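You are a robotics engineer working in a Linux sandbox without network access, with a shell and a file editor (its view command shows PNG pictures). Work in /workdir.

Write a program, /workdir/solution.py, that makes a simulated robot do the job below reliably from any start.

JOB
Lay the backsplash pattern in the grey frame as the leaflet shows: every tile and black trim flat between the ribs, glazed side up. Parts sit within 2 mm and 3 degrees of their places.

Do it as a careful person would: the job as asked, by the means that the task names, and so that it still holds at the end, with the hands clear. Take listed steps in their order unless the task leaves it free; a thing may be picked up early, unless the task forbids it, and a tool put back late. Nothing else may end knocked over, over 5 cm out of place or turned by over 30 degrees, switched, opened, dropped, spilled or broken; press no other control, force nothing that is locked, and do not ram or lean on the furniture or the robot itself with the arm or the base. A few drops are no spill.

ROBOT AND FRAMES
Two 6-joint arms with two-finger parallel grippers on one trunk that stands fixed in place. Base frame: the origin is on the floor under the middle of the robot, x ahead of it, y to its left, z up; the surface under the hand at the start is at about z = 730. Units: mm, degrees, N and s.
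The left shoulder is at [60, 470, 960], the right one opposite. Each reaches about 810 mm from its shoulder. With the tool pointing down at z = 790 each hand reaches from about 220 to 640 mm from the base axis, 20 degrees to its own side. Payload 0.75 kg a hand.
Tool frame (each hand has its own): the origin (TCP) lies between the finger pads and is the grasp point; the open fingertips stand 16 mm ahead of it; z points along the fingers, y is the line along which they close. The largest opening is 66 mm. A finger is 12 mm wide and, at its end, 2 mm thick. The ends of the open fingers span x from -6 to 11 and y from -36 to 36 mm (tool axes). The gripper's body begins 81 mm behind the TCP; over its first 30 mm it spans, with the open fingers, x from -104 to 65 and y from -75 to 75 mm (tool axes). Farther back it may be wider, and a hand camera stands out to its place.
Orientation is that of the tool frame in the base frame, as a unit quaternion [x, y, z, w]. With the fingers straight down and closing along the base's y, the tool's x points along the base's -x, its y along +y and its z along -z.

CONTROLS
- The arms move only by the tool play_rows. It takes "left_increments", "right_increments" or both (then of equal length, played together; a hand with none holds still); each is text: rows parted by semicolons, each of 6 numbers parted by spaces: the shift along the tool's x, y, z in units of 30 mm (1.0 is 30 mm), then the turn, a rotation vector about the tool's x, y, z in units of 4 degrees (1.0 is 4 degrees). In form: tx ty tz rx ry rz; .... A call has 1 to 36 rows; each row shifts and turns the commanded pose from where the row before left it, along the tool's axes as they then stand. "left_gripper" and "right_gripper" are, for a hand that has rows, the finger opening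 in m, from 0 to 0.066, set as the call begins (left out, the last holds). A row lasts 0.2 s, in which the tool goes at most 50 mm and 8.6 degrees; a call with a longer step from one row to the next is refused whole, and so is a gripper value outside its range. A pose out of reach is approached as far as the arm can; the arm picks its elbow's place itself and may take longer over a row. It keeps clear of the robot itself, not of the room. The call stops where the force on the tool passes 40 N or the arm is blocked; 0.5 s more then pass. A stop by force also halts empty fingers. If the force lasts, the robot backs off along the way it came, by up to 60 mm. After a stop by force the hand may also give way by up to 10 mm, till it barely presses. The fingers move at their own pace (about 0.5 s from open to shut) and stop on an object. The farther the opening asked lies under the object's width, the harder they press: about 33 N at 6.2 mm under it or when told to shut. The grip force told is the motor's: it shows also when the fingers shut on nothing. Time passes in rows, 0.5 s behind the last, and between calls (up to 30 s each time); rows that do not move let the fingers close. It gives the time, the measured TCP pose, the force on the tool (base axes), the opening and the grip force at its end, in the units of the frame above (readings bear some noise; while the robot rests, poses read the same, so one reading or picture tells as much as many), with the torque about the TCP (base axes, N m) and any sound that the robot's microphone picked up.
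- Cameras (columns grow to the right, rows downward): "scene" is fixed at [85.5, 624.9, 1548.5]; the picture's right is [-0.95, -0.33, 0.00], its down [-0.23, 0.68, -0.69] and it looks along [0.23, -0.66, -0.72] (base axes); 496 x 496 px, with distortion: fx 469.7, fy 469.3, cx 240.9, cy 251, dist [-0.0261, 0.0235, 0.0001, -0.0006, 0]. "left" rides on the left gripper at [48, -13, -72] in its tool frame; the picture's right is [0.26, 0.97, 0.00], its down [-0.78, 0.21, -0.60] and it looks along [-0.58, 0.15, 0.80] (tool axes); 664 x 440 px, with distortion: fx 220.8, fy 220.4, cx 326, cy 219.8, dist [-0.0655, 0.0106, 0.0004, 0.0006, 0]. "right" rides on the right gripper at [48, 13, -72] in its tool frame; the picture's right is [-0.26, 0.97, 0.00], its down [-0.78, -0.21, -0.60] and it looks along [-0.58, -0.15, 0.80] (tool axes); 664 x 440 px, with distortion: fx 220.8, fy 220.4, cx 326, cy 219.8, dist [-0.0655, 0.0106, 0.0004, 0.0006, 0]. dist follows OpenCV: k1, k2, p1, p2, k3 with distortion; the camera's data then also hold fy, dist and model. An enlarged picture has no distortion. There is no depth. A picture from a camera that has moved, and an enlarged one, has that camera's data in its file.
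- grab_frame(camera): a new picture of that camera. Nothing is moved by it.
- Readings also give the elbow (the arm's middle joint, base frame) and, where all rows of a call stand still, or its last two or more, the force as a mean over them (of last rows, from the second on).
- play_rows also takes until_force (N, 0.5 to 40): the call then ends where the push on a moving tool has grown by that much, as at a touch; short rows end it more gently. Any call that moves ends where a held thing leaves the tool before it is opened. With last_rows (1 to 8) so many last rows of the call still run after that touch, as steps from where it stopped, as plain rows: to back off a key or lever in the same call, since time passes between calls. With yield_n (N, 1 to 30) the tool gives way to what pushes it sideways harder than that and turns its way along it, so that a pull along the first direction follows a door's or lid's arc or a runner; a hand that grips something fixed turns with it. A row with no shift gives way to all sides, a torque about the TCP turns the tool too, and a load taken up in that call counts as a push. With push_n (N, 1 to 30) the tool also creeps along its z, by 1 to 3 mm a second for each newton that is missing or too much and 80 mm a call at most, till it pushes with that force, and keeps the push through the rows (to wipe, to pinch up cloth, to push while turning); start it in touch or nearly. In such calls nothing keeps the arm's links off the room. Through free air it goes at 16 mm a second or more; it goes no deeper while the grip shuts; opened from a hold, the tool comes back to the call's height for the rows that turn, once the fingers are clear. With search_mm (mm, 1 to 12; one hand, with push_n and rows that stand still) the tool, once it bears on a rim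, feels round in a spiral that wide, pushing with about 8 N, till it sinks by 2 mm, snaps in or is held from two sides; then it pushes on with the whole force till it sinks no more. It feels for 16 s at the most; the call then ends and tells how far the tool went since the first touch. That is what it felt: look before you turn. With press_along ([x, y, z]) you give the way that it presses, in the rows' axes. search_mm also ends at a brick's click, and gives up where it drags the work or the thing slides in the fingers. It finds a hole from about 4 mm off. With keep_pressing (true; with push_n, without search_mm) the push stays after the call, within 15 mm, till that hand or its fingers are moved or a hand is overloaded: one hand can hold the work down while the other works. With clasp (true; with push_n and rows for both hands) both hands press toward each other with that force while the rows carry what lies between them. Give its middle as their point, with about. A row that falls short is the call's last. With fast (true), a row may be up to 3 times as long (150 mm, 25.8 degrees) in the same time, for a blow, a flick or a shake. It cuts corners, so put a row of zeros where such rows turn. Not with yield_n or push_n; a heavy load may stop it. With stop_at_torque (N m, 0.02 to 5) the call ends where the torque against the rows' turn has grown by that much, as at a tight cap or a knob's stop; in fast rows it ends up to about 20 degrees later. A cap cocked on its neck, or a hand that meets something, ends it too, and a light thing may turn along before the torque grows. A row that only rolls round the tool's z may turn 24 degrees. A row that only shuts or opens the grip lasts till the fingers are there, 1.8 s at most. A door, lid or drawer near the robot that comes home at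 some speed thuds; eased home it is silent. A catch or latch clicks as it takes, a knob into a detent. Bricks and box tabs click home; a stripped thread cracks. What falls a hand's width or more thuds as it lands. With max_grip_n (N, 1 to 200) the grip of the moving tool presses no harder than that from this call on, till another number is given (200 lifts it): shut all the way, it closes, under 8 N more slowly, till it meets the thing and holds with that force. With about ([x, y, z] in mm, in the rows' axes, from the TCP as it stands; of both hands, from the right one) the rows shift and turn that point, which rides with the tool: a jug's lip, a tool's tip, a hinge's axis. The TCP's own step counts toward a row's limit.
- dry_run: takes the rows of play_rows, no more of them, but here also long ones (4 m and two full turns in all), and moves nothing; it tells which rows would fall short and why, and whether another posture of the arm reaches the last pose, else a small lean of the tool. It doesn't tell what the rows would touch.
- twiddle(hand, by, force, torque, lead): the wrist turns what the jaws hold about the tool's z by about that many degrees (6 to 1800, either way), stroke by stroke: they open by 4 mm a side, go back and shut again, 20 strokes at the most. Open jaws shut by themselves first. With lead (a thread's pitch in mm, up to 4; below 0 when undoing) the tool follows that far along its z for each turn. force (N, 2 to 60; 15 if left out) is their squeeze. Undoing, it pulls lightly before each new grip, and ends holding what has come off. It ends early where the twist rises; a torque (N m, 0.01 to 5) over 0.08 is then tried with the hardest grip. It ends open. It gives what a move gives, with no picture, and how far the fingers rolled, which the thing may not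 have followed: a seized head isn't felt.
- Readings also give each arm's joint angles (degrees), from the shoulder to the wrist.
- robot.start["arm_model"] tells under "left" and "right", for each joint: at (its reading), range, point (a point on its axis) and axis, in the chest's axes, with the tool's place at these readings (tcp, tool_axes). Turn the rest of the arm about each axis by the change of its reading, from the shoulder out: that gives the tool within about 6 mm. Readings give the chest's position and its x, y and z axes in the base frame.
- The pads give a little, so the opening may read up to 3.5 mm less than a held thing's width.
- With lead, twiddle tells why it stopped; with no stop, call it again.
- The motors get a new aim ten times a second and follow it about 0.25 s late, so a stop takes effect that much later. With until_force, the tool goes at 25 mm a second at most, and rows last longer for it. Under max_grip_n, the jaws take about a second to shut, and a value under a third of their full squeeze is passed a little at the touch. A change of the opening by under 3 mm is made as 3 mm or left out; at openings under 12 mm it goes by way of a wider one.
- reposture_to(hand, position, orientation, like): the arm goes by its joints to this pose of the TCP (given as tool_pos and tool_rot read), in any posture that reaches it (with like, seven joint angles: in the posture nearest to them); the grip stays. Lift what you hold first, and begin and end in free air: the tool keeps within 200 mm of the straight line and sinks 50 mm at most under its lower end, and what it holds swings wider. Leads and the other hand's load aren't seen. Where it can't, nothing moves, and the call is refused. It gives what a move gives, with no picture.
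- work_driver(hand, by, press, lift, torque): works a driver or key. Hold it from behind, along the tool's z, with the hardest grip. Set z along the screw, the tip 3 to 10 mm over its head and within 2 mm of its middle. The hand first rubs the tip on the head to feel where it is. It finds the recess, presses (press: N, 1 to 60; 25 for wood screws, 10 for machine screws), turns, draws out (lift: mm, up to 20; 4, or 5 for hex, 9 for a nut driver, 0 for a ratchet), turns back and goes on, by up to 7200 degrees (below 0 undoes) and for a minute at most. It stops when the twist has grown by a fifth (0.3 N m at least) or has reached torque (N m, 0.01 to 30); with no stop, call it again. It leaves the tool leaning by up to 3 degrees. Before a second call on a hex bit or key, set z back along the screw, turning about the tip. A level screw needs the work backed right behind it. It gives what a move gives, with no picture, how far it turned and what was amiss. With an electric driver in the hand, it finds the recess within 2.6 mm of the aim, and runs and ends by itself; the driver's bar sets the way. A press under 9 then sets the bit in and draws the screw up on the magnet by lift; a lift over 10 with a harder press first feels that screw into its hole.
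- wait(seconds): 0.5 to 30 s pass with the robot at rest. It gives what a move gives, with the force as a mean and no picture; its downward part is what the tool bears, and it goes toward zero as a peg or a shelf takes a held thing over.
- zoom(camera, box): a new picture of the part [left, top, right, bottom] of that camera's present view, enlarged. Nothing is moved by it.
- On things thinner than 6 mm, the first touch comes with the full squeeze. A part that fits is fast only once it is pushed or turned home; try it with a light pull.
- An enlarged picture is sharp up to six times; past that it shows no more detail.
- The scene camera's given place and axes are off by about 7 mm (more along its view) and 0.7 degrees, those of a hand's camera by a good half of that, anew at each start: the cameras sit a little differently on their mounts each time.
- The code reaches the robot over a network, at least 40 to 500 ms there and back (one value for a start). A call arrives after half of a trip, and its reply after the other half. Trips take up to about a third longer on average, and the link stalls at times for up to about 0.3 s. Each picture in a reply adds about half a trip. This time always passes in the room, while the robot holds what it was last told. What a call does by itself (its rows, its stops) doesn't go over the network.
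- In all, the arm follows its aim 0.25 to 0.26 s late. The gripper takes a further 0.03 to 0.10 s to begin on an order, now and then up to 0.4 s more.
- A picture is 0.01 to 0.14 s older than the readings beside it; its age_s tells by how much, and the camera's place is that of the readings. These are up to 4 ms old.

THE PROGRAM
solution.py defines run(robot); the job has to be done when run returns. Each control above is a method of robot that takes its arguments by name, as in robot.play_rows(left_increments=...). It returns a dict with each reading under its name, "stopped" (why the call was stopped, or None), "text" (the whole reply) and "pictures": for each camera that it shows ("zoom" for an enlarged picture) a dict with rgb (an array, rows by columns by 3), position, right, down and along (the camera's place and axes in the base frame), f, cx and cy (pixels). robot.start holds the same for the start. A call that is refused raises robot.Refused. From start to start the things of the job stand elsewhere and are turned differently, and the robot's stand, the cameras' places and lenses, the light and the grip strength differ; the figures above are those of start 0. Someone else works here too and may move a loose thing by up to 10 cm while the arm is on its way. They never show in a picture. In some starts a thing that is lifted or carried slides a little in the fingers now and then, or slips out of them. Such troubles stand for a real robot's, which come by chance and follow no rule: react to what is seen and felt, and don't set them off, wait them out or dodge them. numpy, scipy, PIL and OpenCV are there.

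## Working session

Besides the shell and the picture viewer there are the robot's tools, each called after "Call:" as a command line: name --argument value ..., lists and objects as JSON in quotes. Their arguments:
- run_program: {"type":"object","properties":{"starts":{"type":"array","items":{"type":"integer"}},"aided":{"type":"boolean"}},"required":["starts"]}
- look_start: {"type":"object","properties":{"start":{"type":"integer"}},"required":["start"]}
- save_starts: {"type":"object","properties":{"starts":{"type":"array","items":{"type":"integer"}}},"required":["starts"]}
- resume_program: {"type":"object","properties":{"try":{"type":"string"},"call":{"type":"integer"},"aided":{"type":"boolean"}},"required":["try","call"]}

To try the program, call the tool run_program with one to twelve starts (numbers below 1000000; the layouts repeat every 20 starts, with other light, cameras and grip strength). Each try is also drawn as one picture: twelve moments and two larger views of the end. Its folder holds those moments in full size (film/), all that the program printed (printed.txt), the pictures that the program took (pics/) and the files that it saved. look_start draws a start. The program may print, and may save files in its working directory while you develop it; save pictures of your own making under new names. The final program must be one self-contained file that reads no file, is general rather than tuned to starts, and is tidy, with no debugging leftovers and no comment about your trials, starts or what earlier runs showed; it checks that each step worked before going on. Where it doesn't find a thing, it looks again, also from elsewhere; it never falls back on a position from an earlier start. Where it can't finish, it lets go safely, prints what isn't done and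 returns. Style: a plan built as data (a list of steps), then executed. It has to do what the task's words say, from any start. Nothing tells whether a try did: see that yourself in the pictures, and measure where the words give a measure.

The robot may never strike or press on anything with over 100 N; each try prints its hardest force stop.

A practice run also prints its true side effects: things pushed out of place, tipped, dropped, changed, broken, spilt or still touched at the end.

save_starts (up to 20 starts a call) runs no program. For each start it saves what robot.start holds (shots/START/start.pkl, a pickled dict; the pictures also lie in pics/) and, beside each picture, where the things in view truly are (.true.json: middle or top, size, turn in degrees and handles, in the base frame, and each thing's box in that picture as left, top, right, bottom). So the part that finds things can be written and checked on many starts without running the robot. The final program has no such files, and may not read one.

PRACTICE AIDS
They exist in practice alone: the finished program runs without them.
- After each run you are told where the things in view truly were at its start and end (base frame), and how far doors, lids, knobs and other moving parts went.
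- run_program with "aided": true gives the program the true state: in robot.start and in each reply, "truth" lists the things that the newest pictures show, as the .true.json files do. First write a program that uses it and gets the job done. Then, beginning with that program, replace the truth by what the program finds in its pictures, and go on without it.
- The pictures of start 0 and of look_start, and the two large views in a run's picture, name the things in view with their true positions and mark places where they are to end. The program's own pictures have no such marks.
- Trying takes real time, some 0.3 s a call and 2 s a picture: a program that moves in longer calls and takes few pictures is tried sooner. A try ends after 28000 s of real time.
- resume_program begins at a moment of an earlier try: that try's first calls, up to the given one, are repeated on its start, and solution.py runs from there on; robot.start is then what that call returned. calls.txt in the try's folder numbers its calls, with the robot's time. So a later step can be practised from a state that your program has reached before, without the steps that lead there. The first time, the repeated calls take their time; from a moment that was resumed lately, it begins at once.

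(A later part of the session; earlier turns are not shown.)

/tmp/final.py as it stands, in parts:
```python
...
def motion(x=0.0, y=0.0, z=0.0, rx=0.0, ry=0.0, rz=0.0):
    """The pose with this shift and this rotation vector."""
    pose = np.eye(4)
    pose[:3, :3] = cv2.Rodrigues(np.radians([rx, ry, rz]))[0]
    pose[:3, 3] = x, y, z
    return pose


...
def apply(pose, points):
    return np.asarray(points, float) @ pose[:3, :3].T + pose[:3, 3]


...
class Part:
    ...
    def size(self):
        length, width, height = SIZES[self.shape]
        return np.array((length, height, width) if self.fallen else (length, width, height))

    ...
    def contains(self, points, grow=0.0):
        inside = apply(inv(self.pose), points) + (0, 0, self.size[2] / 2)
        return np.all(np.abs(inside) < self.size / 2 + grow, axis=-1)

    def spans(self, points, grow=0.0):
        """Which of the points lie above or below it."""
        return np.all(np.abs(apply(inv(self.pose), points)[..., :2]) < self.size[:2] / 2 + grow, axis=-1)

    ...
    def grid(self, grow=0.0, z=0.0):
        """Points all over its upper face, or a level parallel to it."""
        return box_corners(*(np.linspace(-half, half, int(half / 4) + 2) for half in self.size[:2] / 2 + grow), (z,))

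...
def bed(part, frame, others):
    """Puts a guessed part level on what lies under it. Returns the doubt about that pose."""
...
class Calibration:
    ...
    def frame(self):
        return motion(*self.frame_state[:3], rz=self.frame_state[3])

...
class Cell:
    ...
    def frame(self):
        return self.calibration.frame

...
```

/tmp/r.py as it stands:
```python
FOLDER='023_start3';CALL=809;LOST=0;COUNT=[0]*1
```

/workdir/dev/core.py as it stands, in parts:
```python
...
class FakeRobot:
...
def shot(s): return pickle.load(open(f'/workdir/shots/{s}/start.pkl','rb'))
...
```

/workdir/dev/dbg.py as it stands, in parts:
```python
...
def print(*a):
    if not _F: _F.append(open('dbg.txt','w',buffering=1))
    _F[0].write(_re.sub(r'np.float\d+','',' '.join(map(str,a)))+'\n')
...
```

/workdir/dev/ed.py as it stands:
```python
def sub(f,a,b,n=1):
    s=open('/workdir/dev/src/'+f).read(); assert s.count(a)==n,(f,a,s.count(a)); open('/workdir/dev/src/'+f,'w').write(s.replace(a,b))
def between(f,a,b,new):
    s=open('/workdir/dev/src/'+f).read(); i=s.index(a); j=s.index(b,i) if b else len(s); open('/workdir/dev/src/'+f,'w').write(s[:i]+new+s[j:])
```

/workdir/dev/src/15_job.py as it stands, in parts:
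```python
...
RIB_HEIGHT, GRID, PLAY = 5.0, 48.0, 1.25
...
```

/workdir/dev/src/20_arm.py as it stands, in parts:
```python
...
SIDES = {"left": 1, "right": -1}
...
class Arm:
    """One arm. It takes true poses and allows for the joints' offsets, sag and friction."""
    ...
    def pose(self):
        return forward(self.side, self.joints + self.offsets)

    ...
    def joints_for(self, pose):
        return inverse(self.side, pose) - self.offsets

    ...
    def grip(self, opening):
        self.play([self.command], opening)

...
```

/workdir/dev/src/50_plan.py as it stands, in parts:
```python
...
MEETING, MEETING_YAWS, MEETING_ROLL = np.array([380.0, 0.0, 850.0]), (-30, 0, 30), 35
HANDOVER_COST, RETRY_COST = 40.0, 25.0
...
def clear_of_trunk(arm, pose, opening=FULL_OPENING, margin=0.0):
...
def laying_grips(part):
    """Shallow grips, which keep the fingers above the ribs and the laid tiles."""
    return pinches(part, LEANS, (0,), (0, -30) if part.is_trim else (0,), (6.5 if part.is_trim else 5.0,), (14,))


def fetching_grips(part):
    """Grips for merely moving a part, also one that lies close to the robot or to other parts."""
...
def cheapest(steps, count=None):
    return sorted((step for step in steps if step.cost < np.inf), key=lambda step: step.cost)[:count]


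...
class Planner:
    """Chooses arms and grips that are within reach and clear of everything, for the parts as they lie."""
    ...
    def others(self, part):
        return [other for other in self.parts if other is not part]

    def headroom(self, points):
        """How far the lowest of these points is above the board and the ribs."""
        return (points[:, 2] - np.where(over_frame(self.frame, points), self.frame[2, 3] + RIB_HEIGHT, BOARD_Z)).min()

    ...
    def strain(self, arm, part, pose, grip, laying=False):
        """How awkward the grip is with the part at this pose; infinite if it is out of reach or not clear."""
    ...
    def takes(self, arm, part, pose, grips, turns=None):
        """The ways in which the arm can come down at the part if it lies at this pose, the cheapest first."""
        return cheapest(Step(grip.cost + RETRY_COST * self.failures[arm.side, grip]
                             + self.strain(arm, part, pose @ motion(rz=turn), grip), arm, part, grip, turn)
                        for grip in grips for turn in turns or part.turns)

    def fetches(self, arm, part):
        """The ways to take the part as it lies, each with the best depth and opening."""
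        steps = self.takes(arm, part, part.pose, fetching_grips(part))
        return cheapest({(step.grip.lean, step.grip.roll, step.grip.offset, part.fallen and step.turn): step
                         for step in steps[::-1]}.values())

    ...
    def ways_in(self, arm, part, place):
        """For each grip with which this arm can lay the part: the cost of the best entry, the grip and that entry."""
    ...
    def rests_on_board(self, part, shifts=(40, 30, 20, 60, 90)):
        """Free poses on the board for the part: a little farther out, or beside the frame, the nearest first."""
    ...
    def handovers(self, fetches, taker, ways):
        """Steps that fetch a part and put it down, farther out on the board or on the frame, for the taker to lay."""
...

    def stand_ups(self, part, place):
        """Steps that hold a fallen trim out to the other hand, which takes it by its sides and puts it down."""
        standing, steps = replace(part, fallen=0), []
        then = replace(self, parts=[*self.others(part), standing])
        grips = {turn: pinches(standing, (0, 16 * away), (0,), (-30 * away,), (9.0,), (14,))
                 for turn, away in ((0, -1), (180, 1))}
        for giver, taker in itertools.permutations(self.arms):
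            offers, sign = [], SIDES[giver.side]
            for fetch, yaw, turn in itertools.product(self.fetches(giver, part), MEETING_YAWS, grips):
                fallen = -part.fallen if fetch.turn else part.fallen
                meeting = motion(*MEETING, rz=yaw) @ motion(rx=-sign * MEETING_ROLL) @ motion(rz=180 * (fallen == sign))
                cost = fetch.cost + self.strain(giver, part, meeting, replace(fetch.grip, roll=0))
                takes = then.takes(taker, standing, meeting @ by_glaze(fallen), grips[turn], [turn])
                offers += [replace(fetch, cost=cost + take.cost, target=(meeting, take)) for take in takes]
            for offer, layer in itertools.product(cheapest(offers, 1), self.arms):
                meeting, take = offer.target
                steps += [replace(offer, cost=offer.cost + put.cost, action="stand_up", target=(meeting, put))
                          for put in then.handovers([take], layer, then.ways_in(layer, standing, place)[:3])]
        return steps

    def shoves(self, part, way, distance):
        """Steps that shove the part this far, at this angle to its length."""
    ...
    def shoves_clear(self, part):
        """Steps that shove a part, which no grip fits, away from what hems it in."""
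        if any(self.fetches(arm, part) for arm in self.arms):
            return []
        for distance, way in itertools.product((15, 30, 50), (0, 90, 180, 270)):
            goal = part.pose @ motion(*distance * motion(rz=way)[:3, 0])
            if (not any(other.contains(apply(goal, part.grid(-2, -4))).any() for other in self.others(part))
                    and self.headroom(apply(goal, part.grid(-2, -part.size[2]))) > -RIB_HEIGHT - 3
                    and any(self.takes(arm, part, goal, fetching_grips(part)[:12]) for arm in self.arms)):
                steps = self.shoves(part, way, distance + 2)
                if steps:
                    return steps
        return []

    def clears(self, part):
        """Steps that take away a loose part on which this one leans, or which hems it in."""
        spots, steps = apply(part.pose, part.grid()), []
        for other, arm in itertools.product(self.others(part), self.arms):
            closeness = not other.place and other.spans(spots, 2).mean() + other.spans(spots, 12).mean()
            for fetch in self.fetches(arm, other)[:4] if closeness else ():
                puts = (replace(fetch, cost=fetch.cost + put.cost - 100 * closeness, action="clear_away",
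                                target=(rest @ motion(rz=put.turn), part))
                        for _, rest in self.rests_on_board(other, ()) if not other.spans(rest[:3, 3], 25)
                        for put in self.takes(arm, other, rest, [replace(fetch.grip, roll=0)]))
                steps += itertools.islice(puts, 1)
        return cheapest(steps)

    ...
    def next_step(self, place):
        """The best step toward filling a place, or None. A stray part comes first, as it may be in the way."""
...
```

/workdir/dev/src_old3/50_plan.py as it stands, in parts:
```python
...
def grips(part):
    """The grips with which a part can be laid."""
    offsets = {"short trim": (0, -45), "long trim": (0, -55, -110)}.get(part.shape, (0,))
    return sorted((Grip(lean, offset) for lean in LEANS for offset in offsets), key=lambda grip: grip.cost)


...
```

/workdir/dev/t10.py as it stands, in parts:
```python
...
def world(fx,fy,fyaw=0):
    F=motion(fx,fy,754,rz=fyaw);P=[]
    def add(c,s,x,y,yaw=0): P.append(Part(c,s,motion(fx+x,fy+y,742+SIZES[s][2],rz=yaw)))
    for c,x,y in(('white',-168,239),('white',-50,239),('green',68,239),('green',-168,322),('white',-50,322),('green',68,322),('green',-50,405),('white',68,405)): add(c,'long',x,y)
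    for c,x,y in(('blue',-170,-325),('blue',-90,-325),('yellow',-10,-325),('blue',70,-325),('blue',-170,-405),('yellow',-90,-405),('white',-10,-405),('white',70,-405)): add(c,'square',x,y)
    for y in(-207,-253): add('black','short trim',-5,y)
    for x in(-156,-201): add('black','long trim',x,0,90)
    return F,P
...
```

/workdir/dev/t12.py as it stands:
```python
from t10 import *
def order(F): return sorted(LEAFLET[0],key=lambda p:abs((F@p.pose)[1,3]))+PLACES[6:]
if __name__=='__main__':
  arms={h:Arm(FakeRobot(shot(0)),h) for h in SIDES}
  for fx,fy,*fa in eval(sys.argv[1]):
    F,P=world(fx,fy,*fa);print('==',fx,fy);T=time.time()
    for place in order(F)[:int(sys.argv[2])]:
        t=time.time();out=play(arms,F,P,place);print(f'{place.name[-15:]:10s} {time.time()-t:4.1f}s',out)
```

View /workdir/v/a.png

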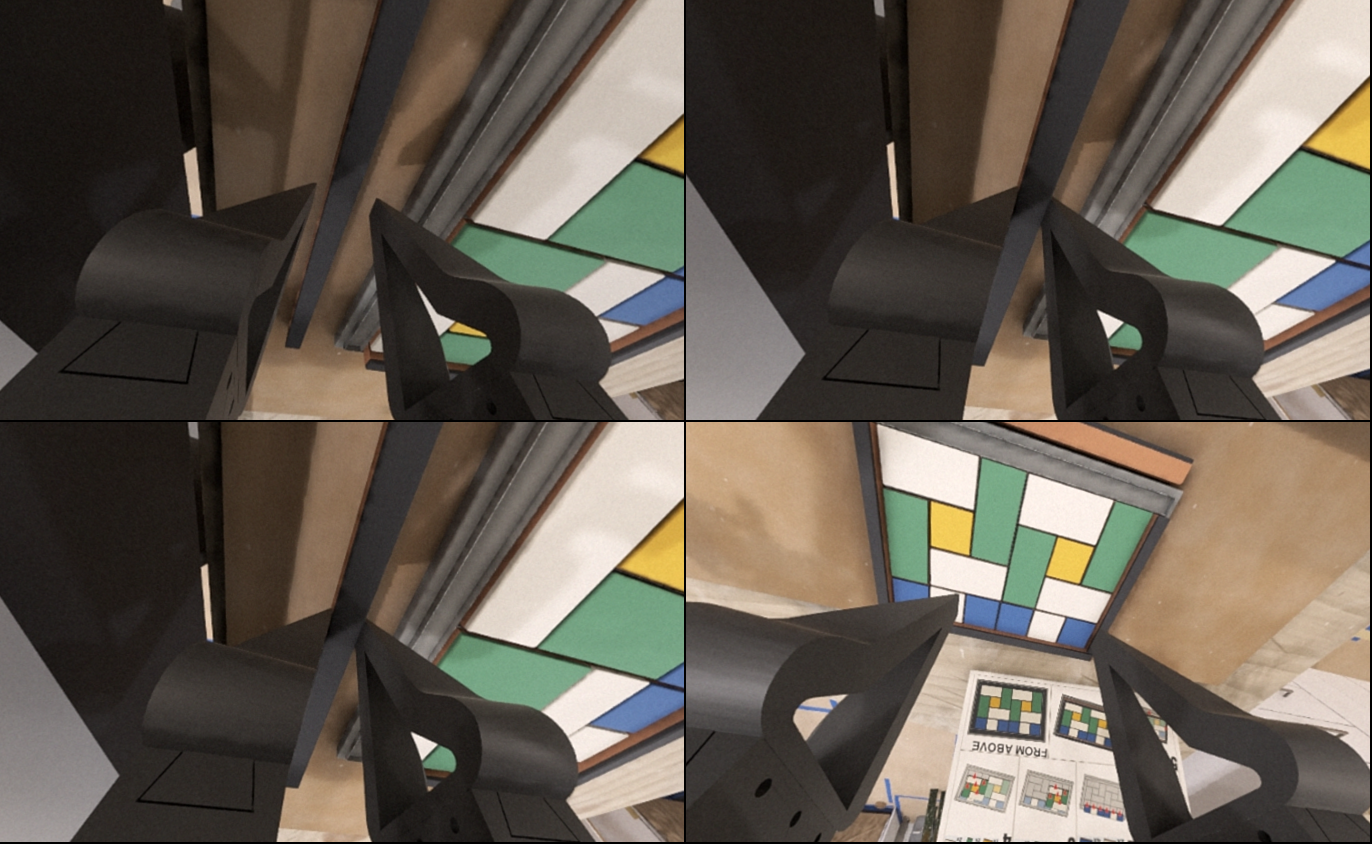

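```bash
cd /workdir/dev; cat t10.py; cat rn.sh; cat mk.sh; cat dbg.py; cat e30.py
```

```text
from core import *
def world(fx,fy,fyaw=0):
    F=motion(fx,fy,754,rz=fyaw);P=[]
    def add(c,s,x,y,yaw=0): P.append(Part(c,s,motion(fx+x,fy+y,742+SIZES[s][2],rz=yaw)))
    for c,x,y in(('white',-168,239),('white',-50,239),('green',68,239),('green',-168,322),('white',-50,322),('green',68,322),('green',-50,405),('white',68,405)): add(c,'long',x,y)
    for c,x,y in(('blue',-170,-325),('blue',-90,-325),('yellow',-10,-325),('blue',70,-325),('blue',-170,-405),('yellow',-90,-405),('white',-10,-405),('white',70,-405)): add(c,'square',x,y)
    for y in(-207,-253): add('black','short trim',-5,y)
    for x in(-156,-201): add('black','long trim',x,0,90)
    return F,P
def play(arms,F,P,place):
    out=''
    for k in range(5):
        s=Planner(list(arms.values()),F,motion(*F[:3,3]),P,Counter()).next_step(place)
        if not s:
            out+=' NONE';p=[p for p in P if not p.place and p.kind==place.kind][0];break
        g=s.grip;p=s.part;p.stray=True;out+=f' | {s.action} {s.arm.side[0]} {g.lean}/{g.roll}/{g.offset:.0f}/{g.depth} c{s.cost:.0f} e{s.arm.joints_for(p.pose@motion(rz=s.turn)@g.tool)[2]:.0f}'
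        if s.action=='lay':
            e=s.target;out+=f' dir {np.int8(e.direction)} yaw {heading(e.seat):.0f} roll {e.roll} out {e.slack[0]:.0f} q {s.arm.joints_for(F@e.pose(p,(*e.slack,0))@g.tool).round()[[1,2,5]]}'
            if not p.is_trim: break
            p.pose=F@replace(e,roll=0).pose(p,(e.slack[0],0,0))
        elif s.action=='put_down': p.pose=s.target;out+=f' at {twist(inv(F)@p.pose)[[0,1,2,5]].round()}'
        elif s.action=="stand_up": p.pose=s.target[1].target;p.fallen=0;out+=f" taker {s.target[1].grip.lean} at {twist(inv(F)@p.pose)[[0,1,2,5]].round()}"
        else:
            out+=f' by {s.target:.0f}';p.pose=p.pose@motion(rz=s.turn)@motion(s.target)
            if norm((p.pose-F@place.pose)[:2,3])<8: break
    p.pose=F@place.pose;p.place=place;p.seat=place.pose;p.fallen=0
    return out
if __name__=='__main__':
  arms={h:Arm(FakeRobot(shot(0)),h) for h in SIDES}
  for fx,fy,*fa in eval(sys.argv[1]):
    F,P=world(fx,fy,*fa);print('==',fx,fy);T=time.time()
    for place in PLACES:
        t=time.time();out=play(arms,F,P,place)
        if len(sys.argv)>2 or 'trim' in place.name or 'NONE' in out: print(f'{place.name[-18:]:10s} {time.time()-t:4.1f}s',out)
        elif ' at ' in out: print('h',end='')
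    print('total',round(time.time()-T))
#!/bin/sh
# ./rn.sh FOLDER CALL LOST COUNT : go on from the picture taken at that call
cd /workdir/dev; echo "FOLDER='$1';CALL=$2;LOST=$3;COUNT=[0]*$4" > /tmp/r.py; ./mk.sh /tmp/r.py e32.py
#!/bin/sh
# dev build: sources + harness + experiment
cd /workdir/dev; cat src/[0-9]*.py dbg.py "$@" > ../solution.py; python3 -c "import ast;ast.parse(open('../solution.py').read())"

# ---- development harness (not part of the final program)
import pickle as _pk, time as _tm, traceback as _tb, copy as _cp
np.set_printoptions(precision=2,suppress=True,linewidth=200)
import builtins as _b, re as _re
_F=[]
def print(*a):
    if not _F: _F.append(open('dbg.txt','w',buffering=1))
    _F[0].write(_re.sub(r'np.float\d+','',' '.join(map(str,a)))+'\n')
class Logged:
    drop=None
    def __init__(s,robot,n0=0):
        s._r=robot;s.start=robot.start;s.Refused=robot.Refused;s.log=[('start',{},s._strip(robot.start),0)];s.n=n0;s.last=robot.start
    def _strip(s,r):
        r=dict(r)
        if r.get('pictures'): r['pictures']={k:{a:b for a,b in p.items() if a!='rgb'} for k,p in r['pictures'].items()}
        return r
    def __getattr__(s,name):
        if name.startswith('_'): raise AttributeError(name)
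        def f(**kw):
            if name=='play_rows' and s.drop:
                (side,frac,op),s.drop=s.drop,None;key=side+'_increments';rows=kw[key].split(';');k=int(frac*(len(rows)-2))+1
                if len(rows)>2:
                    r=f(**{**kw,key:';'.join(rows[:k])})
                    if r['stopped']: return r
                    r=dict(f(**{key:';'.join(rows[k:k+2]),side+'_gripper':min(op,66)/1000}));r['stopped']='INJECTED drop';return r
            t=_tm.time();s.n+=1;r=getattr(s._r,name)(**kw);s.log.append((name,dict(kw),s._strip(r),_tm.time()-t))
            if 'left_tool_pos' in r: s.last=r
            if r.get('stopped'): print('   [stopped]',r['stopped'])
            return r
        return f
    def __reduce__(s): return (dict,())
NOTES=[]
def note(robot,tag,**kw): NOTES.append(dict(n=robot.n,tag=tag,**_cp.deepcopy(kw)))
main=run
def run(robot):
    r=Logged(robot);t=_tm.time()
    try: main(r)
    except Exception: print(_tb.format_exc())
    _b.print('calls',r.n,'s',round(_tm.time()-t));print('calls',r.n,'real s',round(_tm.time()-t),'robot s',r.last['time_s'])
    _pk.dump((r.log,NOTES),open('log.pkl','wb'))
def say(*a): print('  ',*a)
def snap(cell,arm,tag):
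    note(cell.robot,tag,side=arm.side,off=arm.offsets,me=arm.mount_error,grey=arm.grey,frame=cell.frame,cov=cell.calibration.covariance,
         parts=[(p.colour,p.shape,p.pose,p.place and p.place.name,p.seat,p.fallen,p.stray) for p in cell.parts])
def truth(cell,part,cellpose):
    t=next((l[2]['truth'] for l in cell.robot.log[::-1] if l[2].get('truth')),None)
    if not t or part.is_trim: return ''
    f=[x for l in cell.robot.log for x in l[2].get('truth') or [] if 'frame' in x['name']][-1]
    F=motion(*f['centre'][:2],754,rz=wrap(f['yaw']+90,180));C=F@cellpose
    c=[x for x in t if 'tile' in x['name']]
    if not c: return 'no truth'
    x=min(c,key=lambda x:norm(np.subtract(x['centre'][:2],C[:2,3])))
    return f"TRUE {apply(inv(C),x['centre'])+(0,0,6)} yaw {wrap(x['yaw']-heading(C),90):.0f} tilt {x['tilt']} frame {f['centre'][:2]} {f['yaw']}"
def checkpoint(cell,name):
    _pk.dump(dict(n=cell.robot.n,arms={h:{k:v for k,v in a.__dict__.items() if k!='robot'} for h,a in cell.arms.items()},fs=cell.calibration.frame_state,cov=cell.calibration.covariance,
      parts=[(p.colour,p.shape,p.pose,p.place and p.place.name,p.seat,p.fallen,p.stray) for p in cell.parts]),open(f'cp_{name}.pkl','wb'));print('checkpoint',name,'call',cell.robot.n)
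def restore(robot,path):
    d=_pk.load(open(path,'rb'));robot.start=_pk.load(open('/workdir/shots/0/start.pkl','rb'));c=Cell(robot);pl={p.name:p for p in itertools.chain(*LEAFLET)}
    for h,a in d['arms'].items(): c.arms[h].__dict__.update(a)
    c.calibration.frame_state=d['fs'];c.calibration.covariance=d['cov'];c.parts=[Part(a,b,p,*r,place=pl.get(n),seat=s) for a,b,p,n,s,*r in d['parts']];c.board=motion(*c.frame[:3,3])
    for a in c.arms.values():
        a.adrift=True
    return c
def restore_note(robot,folder,n):
    """state as at the picture of call n of that try (resume from that call)"""
    log,notes=_pk.load(open(f'/workdir/runs/{folder}/log.pkl','rb'));robot.n=n;at=[l[2] for l in log[:n+1+len(log)-1-notes[-1]['n'] if 0 else n+1] if 'left_tool_pos' in l[2]][-1]
    robot.start=dict(_pk.load(open('/workdir/shots/0/start.pkl','rb')),**{k:v for k,v in at.items() if k!='pictures'});c=Cell(robot);pl={p.name:p for p in PLACES};robot.last=robot.start
    for h,a in c.arms.items():
        nt=[x for x in notes if x['side']==h and x['n']<=n][-1];a.offsets=nt['off'].copy();a.mount_error=nt['me'].copy();a.grey=nt['grey'];a.adrift=True
    nt=[x for x in notes if x['n']<=n][-1];c.calibration.frame_state=np.r_[nt['frame'][:3,3],heading(nt['frame'])];c.calibration.covariance=nt['cov']
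    nt2=[x for x in notes if x['n']>n][0]
    c.parts=[Part(a,b,p,*r,place=pl.get(m),seat=s) for a,b,p,m,s,*r in nt2['parts']];c.board=motion(*c.frame[:3,3])
    return c
def where(arm,tag): print('      ',tag,'tip',apply(arm.pose,TIP),'tilt %.1f'%tilt(arm.pose),'lead',arm.lead,'F',arm.robot.last[arm.side+'_ft_force'],arm.opening)
def scene_zoom(robot,p,half=24):
    c=_pk.load(open('/workdir/shots/3/start.pkl','rb'))['pictures']['scene'];d=np.asarray(p)-c['position'];x,y,z=(d@np.array(c[k]) for k in('right','down','along'))
    u,v=x/z*c['f']+c['cx'],y/z*c['f']+c['cy'];robot.zoom(camera='scene',box=[int(u-half),int(v-half),int(u+half),int(v+half)])

_carry=Hand.carry;DROPPED=set();RNG=[];P_TILE,P_TRIM=0.3,0.6
def carry(self,goal):
    if not RNG: RNG.append(np.random.default_rng(int(self.cell.robot.start['pictures']['left']['rgb'].sum())))
    if self.place.name not in DROPPED and RNG[0].random()<(P_TRIM if self.part.is_trim else P_TILE):
        DROPPED.add(self.place.name);self.cell.robot.drop=(self.arm.side,RNG[0].random(),self.part.size[1]+14)
    _carry(self,goal)
Hand.carry=carry
def main(robot):
    cell=Cell(robot);bad=0
    for number,(name,action,arguments) in enumerate(PLAN):
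        try:
            action(cell,*arguments);checkpoint(cell,number)
        except (Failure,robot.Refused) as f:
            print('Could not',name,f);bad+=1
            break
        except StopIteration: break
    for arm in cell.arms.values(): arm.travel(parking(arm.side))
```

```bash
cd /workdir/dev; rm -rf src_old7; cp -r src src_old7; cat > q81.py <<'E'
from t12 import *
arms={h:Arm(FakeRobot(shot(0)),h) for h in SIDES}
def chain(F,P,p,place):
    seq=''
    for it in range(7):
        s=Planner(list(arms.values()),F,motion(*F[:3,3]),P,Counter()).next_step(place)
        if not s: return seq+'NONE'
        if s.part is not p: return seq+'!'+s.action[0]
        seq+={'lay':'L','put_down':'p','shove':'s','stand_up':'U','clear_away':'c'}[s.action]
        if s.action=='lay': break
        if s.action=='put_down': p.pose=s.target
        if s.action=='stand_up': p.pose=s.target[1].target;p.fallen=0
        if s.action=='shove':
            seq+=str(int(s.target));p.pose=p.pose@motion(rz=s.turn)@motion(s.target)@motion(rz=-s.turn);bed(p,F,[q for q in P if q is not p])
            if norm((p.pose-F@place.pose)[:2,3])<6 and not p.fallen: break
    return seq
if __name__=='__main__':
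  for fx,fy in eval(sys.argv[1]):
    F,P=world(fx,fy);print('==',fx,fy)
    for place in order(F):
        p=[p for p in P if not p.place and p.kind==place.kind][0]
        if p.is_trim:
            if place.name=='left trim': p=[p for p in P if not p.place and p.kind==place.kind][0]
            if place.name=='far trim': p=[p for p in P if not p.place and p.kind==place.kind][0]
            spots={'far trim':[(-135,0),(-60,0),(0,0),(60,0),(100,0)],'near trim':[(-200,0),(-175,0),(-150,0),(-136,0),(-110,0),(-80,0)],
              'left trim':[(0,-200),(0,-184),(0,-150),(0,-80),(0,0),(0,80),(0,130),(0,155),(0,184)],'right trim':[(0,-230),(0,-184),(0,-155),(0,-120),(0,-60)]}[place.name]
            for fallen in (0,1,-1):
                res=[]
                for x,y in spots:
                    t=time.time();p.fallen=fallen;p.stray=True;p.pose=F@motion(x,y,12,rz=place.yaw);bed(p,F,[q for q in P if q is not p]);res.append(f'{x+y}:'+chain(F,P,p,place))
                print(place.name,fallen,*res,flush=True)
        p.pose=F@place.pose;p.place=place;p.seat=place.pose;p.fallen=0
E
(timeout 550 python3 q81.py "[(405,40)]" > /tmp/a1.txt &  timeout 550 python3 q81.py "[(555,40)]" > /tmp/a2.txt; wait); cat /tmp/a1.txt /tmp/a2.txt
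```

```text
== 405 40
far trim 0 -135:pL -60:L 0:L 60:L 100:L
far trim 1 -135:!p -60:UL 0:UL 60:UL 100:UL
far trim -1 -135:!p -60:UL 0:UL 60:UL 100:UL
left trim 0 -200:pL -184:pL -150:pL -80:L 0:L 80:L 130:L 155:s1 184:pL
left trim 1 -200:UL -184:UL -150:UL -80:UL 0:UL 80:UL 130:UL 155:UL 184:UL
left trim -1 -200:UL -184:UL -150:UL -80:UL 0:UL 80:UL 130:UL 155:UL 184:UL
right trim 0 -230:L -184:pL -155:L -120:L -60:L
right trim 1 -230:UL -184:UL -155:UL -120:UL -60:UL
right trim -1 -230:UL -184:UL -155:UL -120:UL -60:UL
near trim 0 -200:pL -175:L -150:L -136:pL -110:L -80:L
near trim 1 -200:UL -175:UL -150:UL -136:NONE -110:UL -80:UL
near trim -1 -200:UL -175:UL -150:UL -136:NONE -110:UL -80:UL
== 555 40
far trim 0 -135:pL -60:L 0:L 60:pL 100:NONE
far trim 1 -135:!l -60:UL 0:UL 60:!l 100:NONE
far trim -1 -135:!l -60:UL 0:UL 60:!l 100:NONE
left trim 0 -200:pL -184:pL -150:pL -80:pL 0:L 80:L 130:L 155:s1 184:pL
left trim 1 -200:UL -184:UL -150:UL -80:UL 0:NONE 80:!p 130:!p 155:NONE 184:!p
left trim -1 -200:UL -184:UL -150:UL -80:UL 0:NONE 80:!p 130:!p 155:NONE 184:!p
right trim 0 -230:L -184:pL -155:L -120:L -60:L
right trim 1 -230:UL -184:UL -155:UL -120:UL -60:UL
right trim -1 -230:UL -184:UL -155:UL -120:UL -60:UL
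near trim 0 -200:L -175:L -150:L -136:pL -110:L -80:L
near trim 1 -200:UL -175:UL -150:UL -136:UL -110:UL -80:UL
near trim -1 -200:UL -175:UL -150:UL -136:UL -110:UL -80:UL
```

```bash
cd /workdir/dev; cat > q82.py <<'E'
from q81 import *
F,P=world(555,40)
for place in order(F):
    p=[p for p in P if not p.place and p.kind==place.kind][0]
    if place.name=='left trim':
        for x,y in((0,0),(0,80),(0,155)):
            p.fallen=1;p.stray=True;p.pose=F@motion(x,y,12,rz=place.yaw);bed(p,F,[q for q in P if q is not p])
            pl=Planner(list(arms.values()),F,motion(*F[:3,3]),P,Counter())
            for a in arms.values():
                fs=pl.fetches(a,p);print(x,y,a.side,[(f.grip.lean,f.turn,round(f.cost)) for f in fs])
                for f in fs[:3]:
                    sign=SIDES[a.side];fallen=-p.fallen if f.turn else p.fallen
                    for yaw in MEETING_YAWS:
                        m=motion(*MEETING,rz=yaw)@motion(rx=-sign*MEETING_ROLL)@motion(rz=180*(fallen==sign))
                        print('    ',f.grip.lean,yaw,pl.strain(a,p,m,f.grip),a.joints_for(m@f.grip.tool).round(),clear_of_trunk(a,m@f.grip.tool,34))
        break
    p.pose=F@place.pose;p.place=place;p.seat=place.pose;p.fallen=0
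E
python3 q82.py
```

```text
0 0 left [(27, 0, 53), (31, 0, 53), (22, 0, 54), (35, 0, 57), (38, 0, 61), (27, 0, 98)]
     27 -30 inf [-42.  75.  11. -40. 113. 167.] True
     27 0 15.550277916295936 [-39.  55.  50. -44.  81. 159.] True
     27 30 10.083380895365588 [-40.  37.  84. -53.  49. 151.] True
     31 -30 inf [-42.  75.  11. -41. 116. 166.] True
     31 0 23.243722993382008 [-39.  59.  42. -45.  87. 157.] True
     31 30 10.20315085894874 [-39.  39.  81. -55.  53. 153.] True
     22 -30 inf [-42.  74.  11. -39. 108. 167.] True
     22 0 10.692175840061282 [-40.  50.  58. -43.  73. 160.] True
     22 30 9.873532467411744 [-42.  35.  87. -50.  43. 148.] True
0 0 right []
0 80 left [(8, 0, 29), (0, 0, 36), (16, 0, 36), (22, 0, 43), (27, 0, 48), (31, 0, 53), (35, 0, 58), (38, 0, 61), (27, 0, 98), (27, 0, 98)]
     8 -30 inf [-43.  57.  44. -36.  82. 176.] True
     8 0 10.718860843436993 [-43.  40.  75. -40.  53. 161.] True
     8 30 8.670409126815985 [-48.  31.  92. -33.  28. 130.] True
     0 -30 inf [-43.  48.  60. -37.  68. 180.] True
     0 0 10.586729211234005 [-46.  36.  82. -38.  41. 159.] True
     0 30 7.234108613533081 [-52.  30.  94. -13.  22. 109.] True
     16 -30 inf [-42.  73.  11. -38. 103. 166.] True
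     16 0 10.739872826105769 [-41.  45.  66. -41.  64. 161.] True
     16 30 9.499633043554358 [-45.  33.  89. -45.  36. 142.] True
0 80 right []
0 155 left [(0, 0, 69), (0, 0, 78), (0, 180, 82), (16, 0, 85), (0, 0, 88), (0, 180, 88), (16, 0, 95), (27, 0, 98), (16, 0, 104), (27, 0, 107)]
     0 -30 inf [-47.  49.  54. -25.  71. 171.] True
     0 0 9.538839564946496 [-48.  39.  73. -21.  51. 143.] True
     0 30 6.732930210319571 [-52.  34.  83.  -5.  38. 101.] True
     0 -30 inf [-48.  50.  51. -20.  73. 167.] True
     0 0 9.16908336211859 [-49.  41.  68. -15.  57. 138.] True
     0 30 6.619161400738223 [-53.  36.  77.  -3.  47.  99.] True
     0 -30 0.43753995884588703 [-48.  39.  72. -27.  63.  -7.] True
     0 0 2.6148905438730696 [-52.  34.  83. -21.  45. -39.] True
     0 30 5.767774100079032 [-58.  33.  85.  -2.  38. -87.] True
0 155 right []
```

```bash
cd /workdir/dev; cat ed.py; python3 - <<'E'
from ed import *
sub('50_plan.py','''    def stand_ups(self, part, place):
''','''    def set_asides(self, fetch):
        """The step, if there is one, that goes on from a fetch to put the part down on a free spot beside the frame."""
        part = fetch.part
        puts = (replace(fetch, cost=fetch.cost + put.cost, action="put_down", target=rest @ motion(rz=put.turn))
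                for _, rest in self.rests_on_board(part, ()) if not part.spans(rest[:3, 3], 25)
                for put in self.takes(fetch.arm, part, rest, [replace(fetch.grip, roll=0)]))
        return list(itertools.islice(puts, 1))

    def stand_ups(self, part, place):
''')
sub('50_plan.py','''            for offer, layer in itertools.product(cheapest(offers, 1), self.arms):
                meeting, take = offer.target
                steps += [replace(offer, cost=offer.cost + put.cost, action="stand_up", target=(meeting, put))
                          for put in then.handovers([take], layer, then.ways_in(layer, standing, place)[:3])]
''','''            for offer in cheapest(offers, 1):
                meeting, take = offer.target
                puts = [put for layer in self.arms
                        for put in then.handovers([take], layer, then.ways_in(layer, standing, place)[:3])]
                steps += [replace(offer, cost=offer.cost + put.cost, action="stand_up", target=(meeting, put))
                          for put in puts or then.set_asides(replace(take, cost=take.cost + 3 * HANDOVER_COST))]
''')
sub('50_plan.py','''                puts = (replace(fetch, cost=fetch.cost + put.cost - 100 * closeness, action="clear_away",
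                                target=(rest @ motion(rz=put.turn), part))
                        for _, rest in self.rests_on_board(other, ()) if not other.spans(rest[:3, 3], 25)
                        for put in self.takes(arm, other, rest, [replace(fetch.grip, roll=0)]))
                steps += itertools.islice(puts, 1)
''','''                steps += [replace(put, cost=put.cost - 100 * closeness, action="clear_away", target=(put.target, part))
                          for put in self.set_asides(fetch)]
''')
sub('50_plan.py','''        """Steps that shove a part, which no grip fits, away from what hems it in."""
''','''        """Steps that shove a part, which no grip fits, away from what hems it in, or along it and past its end."""
''')
sub('50_plan.py','''        for distance, way in itertools.product((15, 30, 50), (0, 90, 180, 270)):
''','''        for distance, way in (*itertools.product((15, 30, 50), (0, 90, 180, 270)),
                              *itertools.product(part.size[0] * np.array([0.3, 0.45, 0.6]), (0, 180))):
''')
E
(timeout 550 python3 q81.py "[(405,40)]" > /tmp/a1.txt &  timeout 550 python3 q81.py "[(555,40)]" > /tmp/a2.txt; wait); grep "near\|==" /tmp/a1.txt; cat /tmp/a2.txt
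```

```text
def sub(f,a,b,n=1):
    s=open('/workdir/dev/src/'+f).read(); assert s.count(a)==n,(f,a,s.count(a)); open('/workdir/dev/src/'+f,'w').write(s.replace(a,b))
def between(f,a,b,new):
    s=open('/workdir/dev/src/'+f).read(); i=s.index(a); j=s.index(b,i) if b else len(s); open('/workdir/dev/src/'+f,'w').write(s[:i]+new+s[j:])
== 405 40
near trim 0 -200:pL -175:L -150:L -136:pL -110:L -80:L
near trim 1 -200:UL -175:UL -150:UL -136:s193UL -110:UL -80:UL
near trim -1 -200:UL -175:UL -150:UL -136:s193UL -110:UL -80:UL
== 555 40
far trim 0 -135:pL -60:L 0:L 60:pL 100:NONE
far trim 1 -135:s193UL -60:UL 0:UL 60:s97!l 100:NONE
far trim -1 -135:s193UL -60:UL 0:UL 60:s97!l 100:NONE
left trim 0 -200:pL -184:pL -150:pL -80:pL 0:L 80:L 130:L 155:s1 184:pL
left trim 1 -200:UL -184:UL -150:UL -80:UL 0:UpL 80:UpL 130:UpL 155:UpL 184:UpL
left trim -1 -200:UL -184:UL -150:UL -80:UL 0:UpL 80:UpL 130:UpL 155:UpL 184:UpL
right trim 0 -230:L -184:pL -155:L -120:L -60:L
right trim 1 -230:UL -184:UL -155:UL -120:UL -60:UL
right trim -1 -230:UL -184:UL -155:UL -120:UL -60:UL
near trim 0 -200:L -175:L -150:L -136:pL -110:L -80:L
near trim 1 -200:UL -175:UL -150:UL -136:UL -110:UL -80:UL
near trim -1 -200:UL -175:UL -150:UL -136:UL -110:UL -80:UL
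```

```bash
cd /workdir/dev; cat > q82.py <<'E'
from q81 import *
F,P=world(555,40)
for place in order(F):
    p=[p for p in P if not p.place and p.kind==place.kind][0]
    if place.name=='far trim':
        for fallen,x,y in((1,60,0),(1,60,97),(1,60,-97),(1,60,145),(0,100,0),(0,85,0),(1,100,0),(0,100,100),(0,100,145),(1,100,145),(0,112,0)):
            p.fallen=fallen;p.stray=True;p.pose=F@motion(x,y,12,rz=place.yaw);bed(p,F,[q for q in P if q is not p])
            pl=Planner(list(arms.values()),F,motion(*F[:3,3]),P,Counter())
            print(fallen,x,y,p.pose[2,3].round(1),'ways',[len(pl.ways_in(a,replace(p,fallen=0),place)) for a in arms.values()])
            for a in arms.values():
                fs=pl.fetches(a,p);print('   ',a.side,[(f.grip.lean,f.grip.roll,f.grip.offset,f.turn,round(f.cost)) for f in fs[:6]])
                if not fallen: print('      lay takes',[(s.grip.lean,s.grip.offset) for s in pl.takes(a,p,p.pose,laying_grips(p))][:6])
            if fallen: print('    ups',[(s.arm.side,round(s.cost)) for s in pl.stand_ups(p,place)])
            print('    shoves',[(w,[(s.arm.side,s.grip.lean,s.grip.roll) for s in pl.shoves(p,w,d)[:1]]) for w,d in((0,100),(180,100),(90,30),(270,30))])
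        break
    p.pose=F@place.pose;p.place=place;p.seat=place.pose;p.fallen=0
E
python3 q82.py
```

```text
1 60 0 776.0 ways [13, 4]
    left []
    right []
    ups []
    shoves [(0, [('right', 38, -24)]), (180, [('left', 20, 24)]), (90, []), (270, [('left', 38, -24)])]
1 60 97 772.0 ways [13, 4]
    left []
    right []
    ups []
    shoves [(0, []), (180, [('left', 20, 12)]), (90, []), (270, [])]
1 60 -97 772.0 ways [13, 4]
    left []
    right []
    ups []
    shoves [(0, [('right', -38, 12)]), (180, []), (90, []), (270, [])]
1 60 145 772.0 ways [13, 4]
    left [(22, 0, -25, 180, 57), (16, 0, -25, 180, 58), (27, 0, -25, 180, 59), (31, 0, -25, 180, 61), (35, 0, -25, 180, 64), (38, 0, -25, 180, 66)]
    right []
    ups [('left', 266)]
    shoves [(0, []), (180, [('left', -30, 0)]), (90, [('left', 30, 12)]), (270, [('left', 30, 12)])]
0 100 0 782.0 ways [0, 0]
    left []
      lay takes []
    right []
      lay takes []
    shoves [(0, []), (180, [('left', -30, -24)]), (90, []), (270, [])]
0 85 0 782.0 ways [12, 3]
    left []
      lay takes []
    right []
      lay takes []
    shoves [(0, []), (180, [('left', -30, -24)]), (90, []), (270, [])]
1 100 0 776.0 ways [0, 0]
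    left []
    right []
    ups []
    shoves [(0, []), (180, [('left', -30, -24)]), (90, []), (270, [])]
0 100 100 778.0 ways [0, 0]
    left [(27, 15, 0, 180, 127)]
      lay takes []
    right []
      lay takes []
    shoves [(0, []), (180, [('left', -20, -24)]), (90, [('left', 30, -24)]), (270, [('left', -38, 0)])]
0 100 145 778.0 ways [0, 0]
    left [(16, 20, 0, 180, 105), (16, 15, 0, 180, 106), (27, 15, 0, 180, 110), (16, 26, 0, 180, 112), (27, 20, 0, 180, 113), (27, 10, 0, 180, 116)]
      lay takes []
    right []
      lay takes []
    shoves [(0, []), (180, [('left', -20, -12)]), (90, [('left', 30, -12)]), (270, [('left', 30, -12)])]
1 100 145 772.0 ways [0, 0]
    left [(0, 20, -25, 180, 104), (16, 15, -25, 180, 107), (16, 20, -25, 180, 109), (27, 10, -25, 180, 114), (27, 15, -25, 180, 114), (16, 10, -25, 180, 115)]
    right []
    ups [('left', 310)]
    shoves [(0, []), (180, [('left', -20, -12)]), (90, [('left', 30, -12)]), (270, [])]
0 112 0 777.3 ways [0, 0]
    left []
      lay takes []
    right []
      lay takes []
    shoves [(0, []), (180, []), (90, []), (270, [])]
```

```bash
cd /workdir/dev; python3 - <<'E'
from ed import *
between('50_plan.py','''        for distance, way in (*itertools.product((15, 30, 50)''','''    def clears(self''','''        grips = fetching_grips(part)
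        shifts = [*itertools.product((15, 30, 50), (0, 90, 180, 270)),
                  *itertools.product((0.38 * part.size[0], 0.6 * part.size[0]), (0, 180))]
        for easy_or_all, (distance, way) in itertools.product((grips[:12], grips), shifts):
            goal = part.pose @ motion(*distance * motion(rz=way)[:3, 0])
            if (not any(other.contains(apply(goal, part.grid(-2, -4))).any() for other in self.others(part))
                    and self.headroom(apply(goal, part.grid(-2, -part.size[2]))) > -RIB_HEIGHT - 3
                    and any(self.takes(arm, part, goal, easy_or_all) for arm in self.arms)):
                steps = self.shoves(part, way, distance + 2)
                if steps:
                    return steps
        return []

''')
E
(timeout 550 python3 q81.py "[(505,-10)]" > /tmp/a1.txt &  timeout 550 python3 q81.py "[(555,40)]" > /tmp/a2.txt; wait); cat /tmp/a1.txt; grep "far\|==" /tmp/a2.txt
```

```text
== 505 -10
far trim 0 -135:pL -60:L 0:L 60:L 100:pL
far trim 1 -135:s193UL -60:UL 0:UL 60:UL 100:s-123UL
far trim -1 -135:s193UL -60:UL 0:UL 60:UL 100:s-123UL
left trim 0 -200:pL -184:pL -150:pL -80:pL 0:L 80:L 130:L 155:s1 184:pL
left trim 1 -200:UL -184:UL -150:UL -80:UL 0:UL 80:UL 130:UL 155:UL 184:UL
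left trim -1 -200:UL -184:UL -150:UL -80:UL 0:UL 80:UL 130:UL 155:UL 184:UL
right trim 0 -230:L -184:pL -155:L -120:L -60:L
right trim 1 -230:UL -184:UL -155:UL -120:UL -60:UL
right trim -1 -230:UL -184:UL -155:UL -120:UL -60:UL
near trim 0 -200:L -175:L -150:L -136:pL -110:L -80:L
near trim 1 -200:UL -175:UL -150:UL -136:UL -110:UL -80:UL
near trim -1 -200:UL -175:UL -150:UL -136:UL -110:UL -80:UL
== 555 40
far trim 0 -135:pL -60:L 0:L 60:pL 100:s-123!c
far trim 1 -135:s193UL -60:UL 0:UL 60:s32s193UL 100:NONE
far trim -1 -135:s193UL -60:UL 0:UL 60:s32s193UL 100:NONE
```

```bash
cd /workdir/dev; cat e32.py; sed -n 776,792p ../runs/034_start343/calls.txt | cut -c1-150
```

```text
def main(robot):
    cell=restore_note(robot,FOLDER,CALL)
    if LOST: cell.look_for(*[p for p in cell.parts if p.stray and not p.place])
    for place in PLACES:
        if not any(p.place==place for p in cell.parts):
            fill(cell,place);COUNT.pop()
            if not COUNT: break
    for arm in cell.arms.values(): arm.travel(parking(arm.side))
776 1009.5 s reposture_to
777 1013.4 s play_rows
778 1013.5 s grab_frame
779 1015.5 s play_rows
780 1015.6 s grab_frame
781 1017.5 s play_rows
782 1017.6 s grab_frame
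783 1019.4 s play_rows
784 1019.5 s grab_frame
785 1022.3 s play_rows
786 1022.4 s grab_frame
787 1029.2 s play_rows
788 1029.3 s grab_frame
789 1037.4 s play_rows
790 1037.4 s grab_frame
791 1039.7 s play_rows
792 1039.7 s grab_frame
```

```bash
cd /workdir/dev; ./rn.sh 034_start343 778 1 1; tail -3 ../solution.py
```

```text
            fill(cell,place);COUNT.pop()
            if not COUNT: break
    for arm in cell.arms.values(): arm.travel(parking(arm.side))
```

Call:
resume_program --try "034_start343" --call 778 --aided true

```text
start 343: the program ran to its end; ended at 1170 s after 91 calls; force stops 0; side effects: none; picture: runs/035_start343/film.png
truly, at the start (base frame, mm): setting frame middle [405.0, 40.0, 750.0], turned -90.0 degrees; long tile middle [355.0, 279.0, 748.0], turned 3.0 degrees; long tile middle [355.0, 445.0, 748.0], turned -2.0 degrees; long tile middle [473.0, 362.0, 748.0], turned 0.0 degrees; long tile middle [237.0, 279.0, 748.0], turned 2.0 degrees; square tile middle [407.0, -271.0, 748.0], turned -122.0 degrees; long tile middle [355.0, 362.0, 748.0], turned 3.0 degrees; long tile middle [473.0, 279.0, 748.0], turned -2.0 degrees; long tile middle [237.0, 362.0, 748.0], turned 0.0 degrees; long tile middle [473.0, 445.0, 748.0], turned 2.0 degrees; square tile middle [315.0, -365.0, 748.0], turned -93.0 degrees; square tile middle [235.0, -285.0, 748.0], turned -87.0 degrees; square tile middle [395.0, -365.0, 748.0], turned -92.0 degrees; square tile middle [475.0, -285.0, 748.0], turned -90.0 degrees; square tile middle [235.0, -365.0, 748.0], turned -88.0 degrees; square tile middle [475.0, -365.0, 748.0], turned -93.0 degrees
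truly, at the end (base frame, mm): setting frame middle [405.0, 40.0, 750.0], turned -90.0 degrees; long tile middle [429.0, -8.0, 760.0], turned -90.0 degrees; long tile middle [357.0, 160.0, 760.0], turned -180.0 degrees; long tile middle [357.0, 16.0, 760.0], turned 0.0 degrees; long tile middle [333.0, -56.0, 760.0], turned -90.0 degrees; square tile middle [381.0, 112.0, 760.0], turned -90.0 degrees; long tile middle [333.0, 88.0, 760.0], turned -90.0 degrees; long tile middle [405.0, 64.0, 760.0], turned 0.0 degrees; long tile middle [405.0, -80.0, 760.0], turned 180.0 degrees; long tile middle [429.0, 136.0, 760.0], turned -90.0 degrees; square tile middle [381.0, -32.0, 760.0], turned 0.0 degrees; square tile middle [477.0, 160.0, 760.0], turned -1.0 degrees; square tile middle [477.0, 112.0, 760.0], turned 0.0 degrees; square tile middle [477.0, 16.0, 760.0], turned 0.0 degrees; square tile middle [477.0, -80.0, 760.0], turned 0.0 degrees; square tile middle [477.0, -32.0, 760.0], turned -91.0 degrees
calls 869 s 158
```

```bash
cd /workdir/dev; grep -v "frame left\|frame right" ../runs/035_start343/dbg.txt | cut -c1-220
```

```text
   locate long trim [((1.06), 235, 238, 1), ((2.34), 234, 238, -1)] [ 1.17 -2.42  0.34 -0.   -0.04  0.21]
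   locate long trim [((2.94), 233, 238, 1), ((1.82), 12, 238, -1)] [ 0.04  4.78 -0.37  0.   -0.02  0.05]
   locate long trim [((0.99), 112, 113, 1), ((0.64), 132, 206, -1)] [-0.06 -0.34 -0.31 -0.01  0.09 -0.02]
      found black long trim 1 [269.01  43.11 755.97   0.04  -0.05  90.4 ]
   survey missing {} 20
   STEP near trim shove right 20/0/-171.5/8.0 call 794 193.4
   grasp miss [ 0.68 -1.58 -0.71  0.39 -0.03  0.07]
   shoved [ 4.58 -2.22  1.24] [ 0.4  -0.18 -1.35  0.48  0.56 -0.05]
   locate long trim [((2.63), 176, 178, 1), ((1.55), 143, 171, -1)] [-3.84 -0.25 -1.69  0.   -0.23  0.62]
   locate long trim [((1.91), 151, 176, 1), ((0.72), 134, 187, -1)] [ 2.71  0.23  0.31  0.    0.65 -0.19]
   STEP near trim stand_up left 0/0/-25/6.0 call 808 
   part 181 185 moved [ 0.07  0.47 -0.2  -0.   -0.06 -0.07] 4.0
   part 181 183 moved [ 0.91  0.01 -0.13 -0.   -0.07 -0.04] 3.0
   grasp miss [ 0.57  0.08 -0.79  0.03  0.05  0.03]
   held 99 108 moved [ 0.    0.73 -0.   -0.04 -0.42 -0.14] 20.3
   held 107 107 moved [-0.   -0.19 -0.03 -0.04 -0.05 -0.1 ] 20.3
   taker miss [-0.21 -1.89 -0.42  0.22  0.01  0.3 ] False
   taker 13.6 20.3
   held 109 124 moved [-0.06  0.56 -0.02  0.03  0.2  -0.95] 13.6
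   held 123 123 moved [ 0.29 -0.02  0.12 -0.02  0.12  0.04] 13.3
   STEP near trim lay right 0/0/0/6.5 call 835 (array([ 1, -1]), 12, 90, (63.800000000000004))
   part 165 165 moved [ 1.15  0.28  0.05  0.   -0.02 -0.14] 8.0
   part 161 161 moved [ 0.64 -0.03  0.15 -0.    0.01 -0.02] 7.0
   grasp miss [ 0.44  1.    0.32 -0.15 -0.05 -0.02]
   held 143 143 moved [ 0.36  0.05  0.11 -0.09 -0.59  0.17] 13.3
   held 136 141 moved [ 0.35 -0.02  0.16 -0.07  0.18 -0.04] 13.3
   gap above [63.62  4.27  8.13]
   gap landed [63.09  3.61  1.59] [ 0.21 -0.06  0.36] [-0.01 -0.59  0.37 -0.08 -0.48  0.31]
   gap across [62.1  -0.11  0.63] [-61.78  -4.41   4.77  11.96   0.94   0.26] [-0.43 -0.3  -0.93 -0.06  0.29 -0.09]
   locate long trim [((2.97), 219, 226, 0)] [ 0.47  0.18  0.91 -0.   -0.46  0.19]
   locate long trim [((2.85), 187, 190, 0)] [ 1.6  -0.41 -0.65  0.04  0.53 -0.22]
   SEAT near trim [61.38  0.24  6.67] [-61.34  -0.16   3.35   0.04   1.19  -0.03] [0.8  0.52 0.37 0.17 0.13 0.14] 
   STEP near trim shove right 20/0/-171.5/11.0 call 857 65.58669428180639
   grasp miss [ 0.98  0.53 -0.57 -0.04  0.04  0.09]
   shoved [ 4.6  -3.06 -0.93] [ 0.74 -0.28 -0.94  0.29  0.3  -0.04]
   locate long trim [((2.97), 209, 216, 0)] [ 0.2   0.23  1.04 -0.   -0.12  0.06]
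   locate long trim [((2.98), 210, 215, 0)] [ 0.49  0.07 -0.01 -0.01  0.08 -0.01]
   SEAT near trim [0.69 0.45 1.17] [ 0.69  0.33  1.05 -0.01 -0.04  0.04] [1.68 0.46 0.49 0.17 0.56 0.33] 
calls 869 real s 158 robot s 1169.9
```

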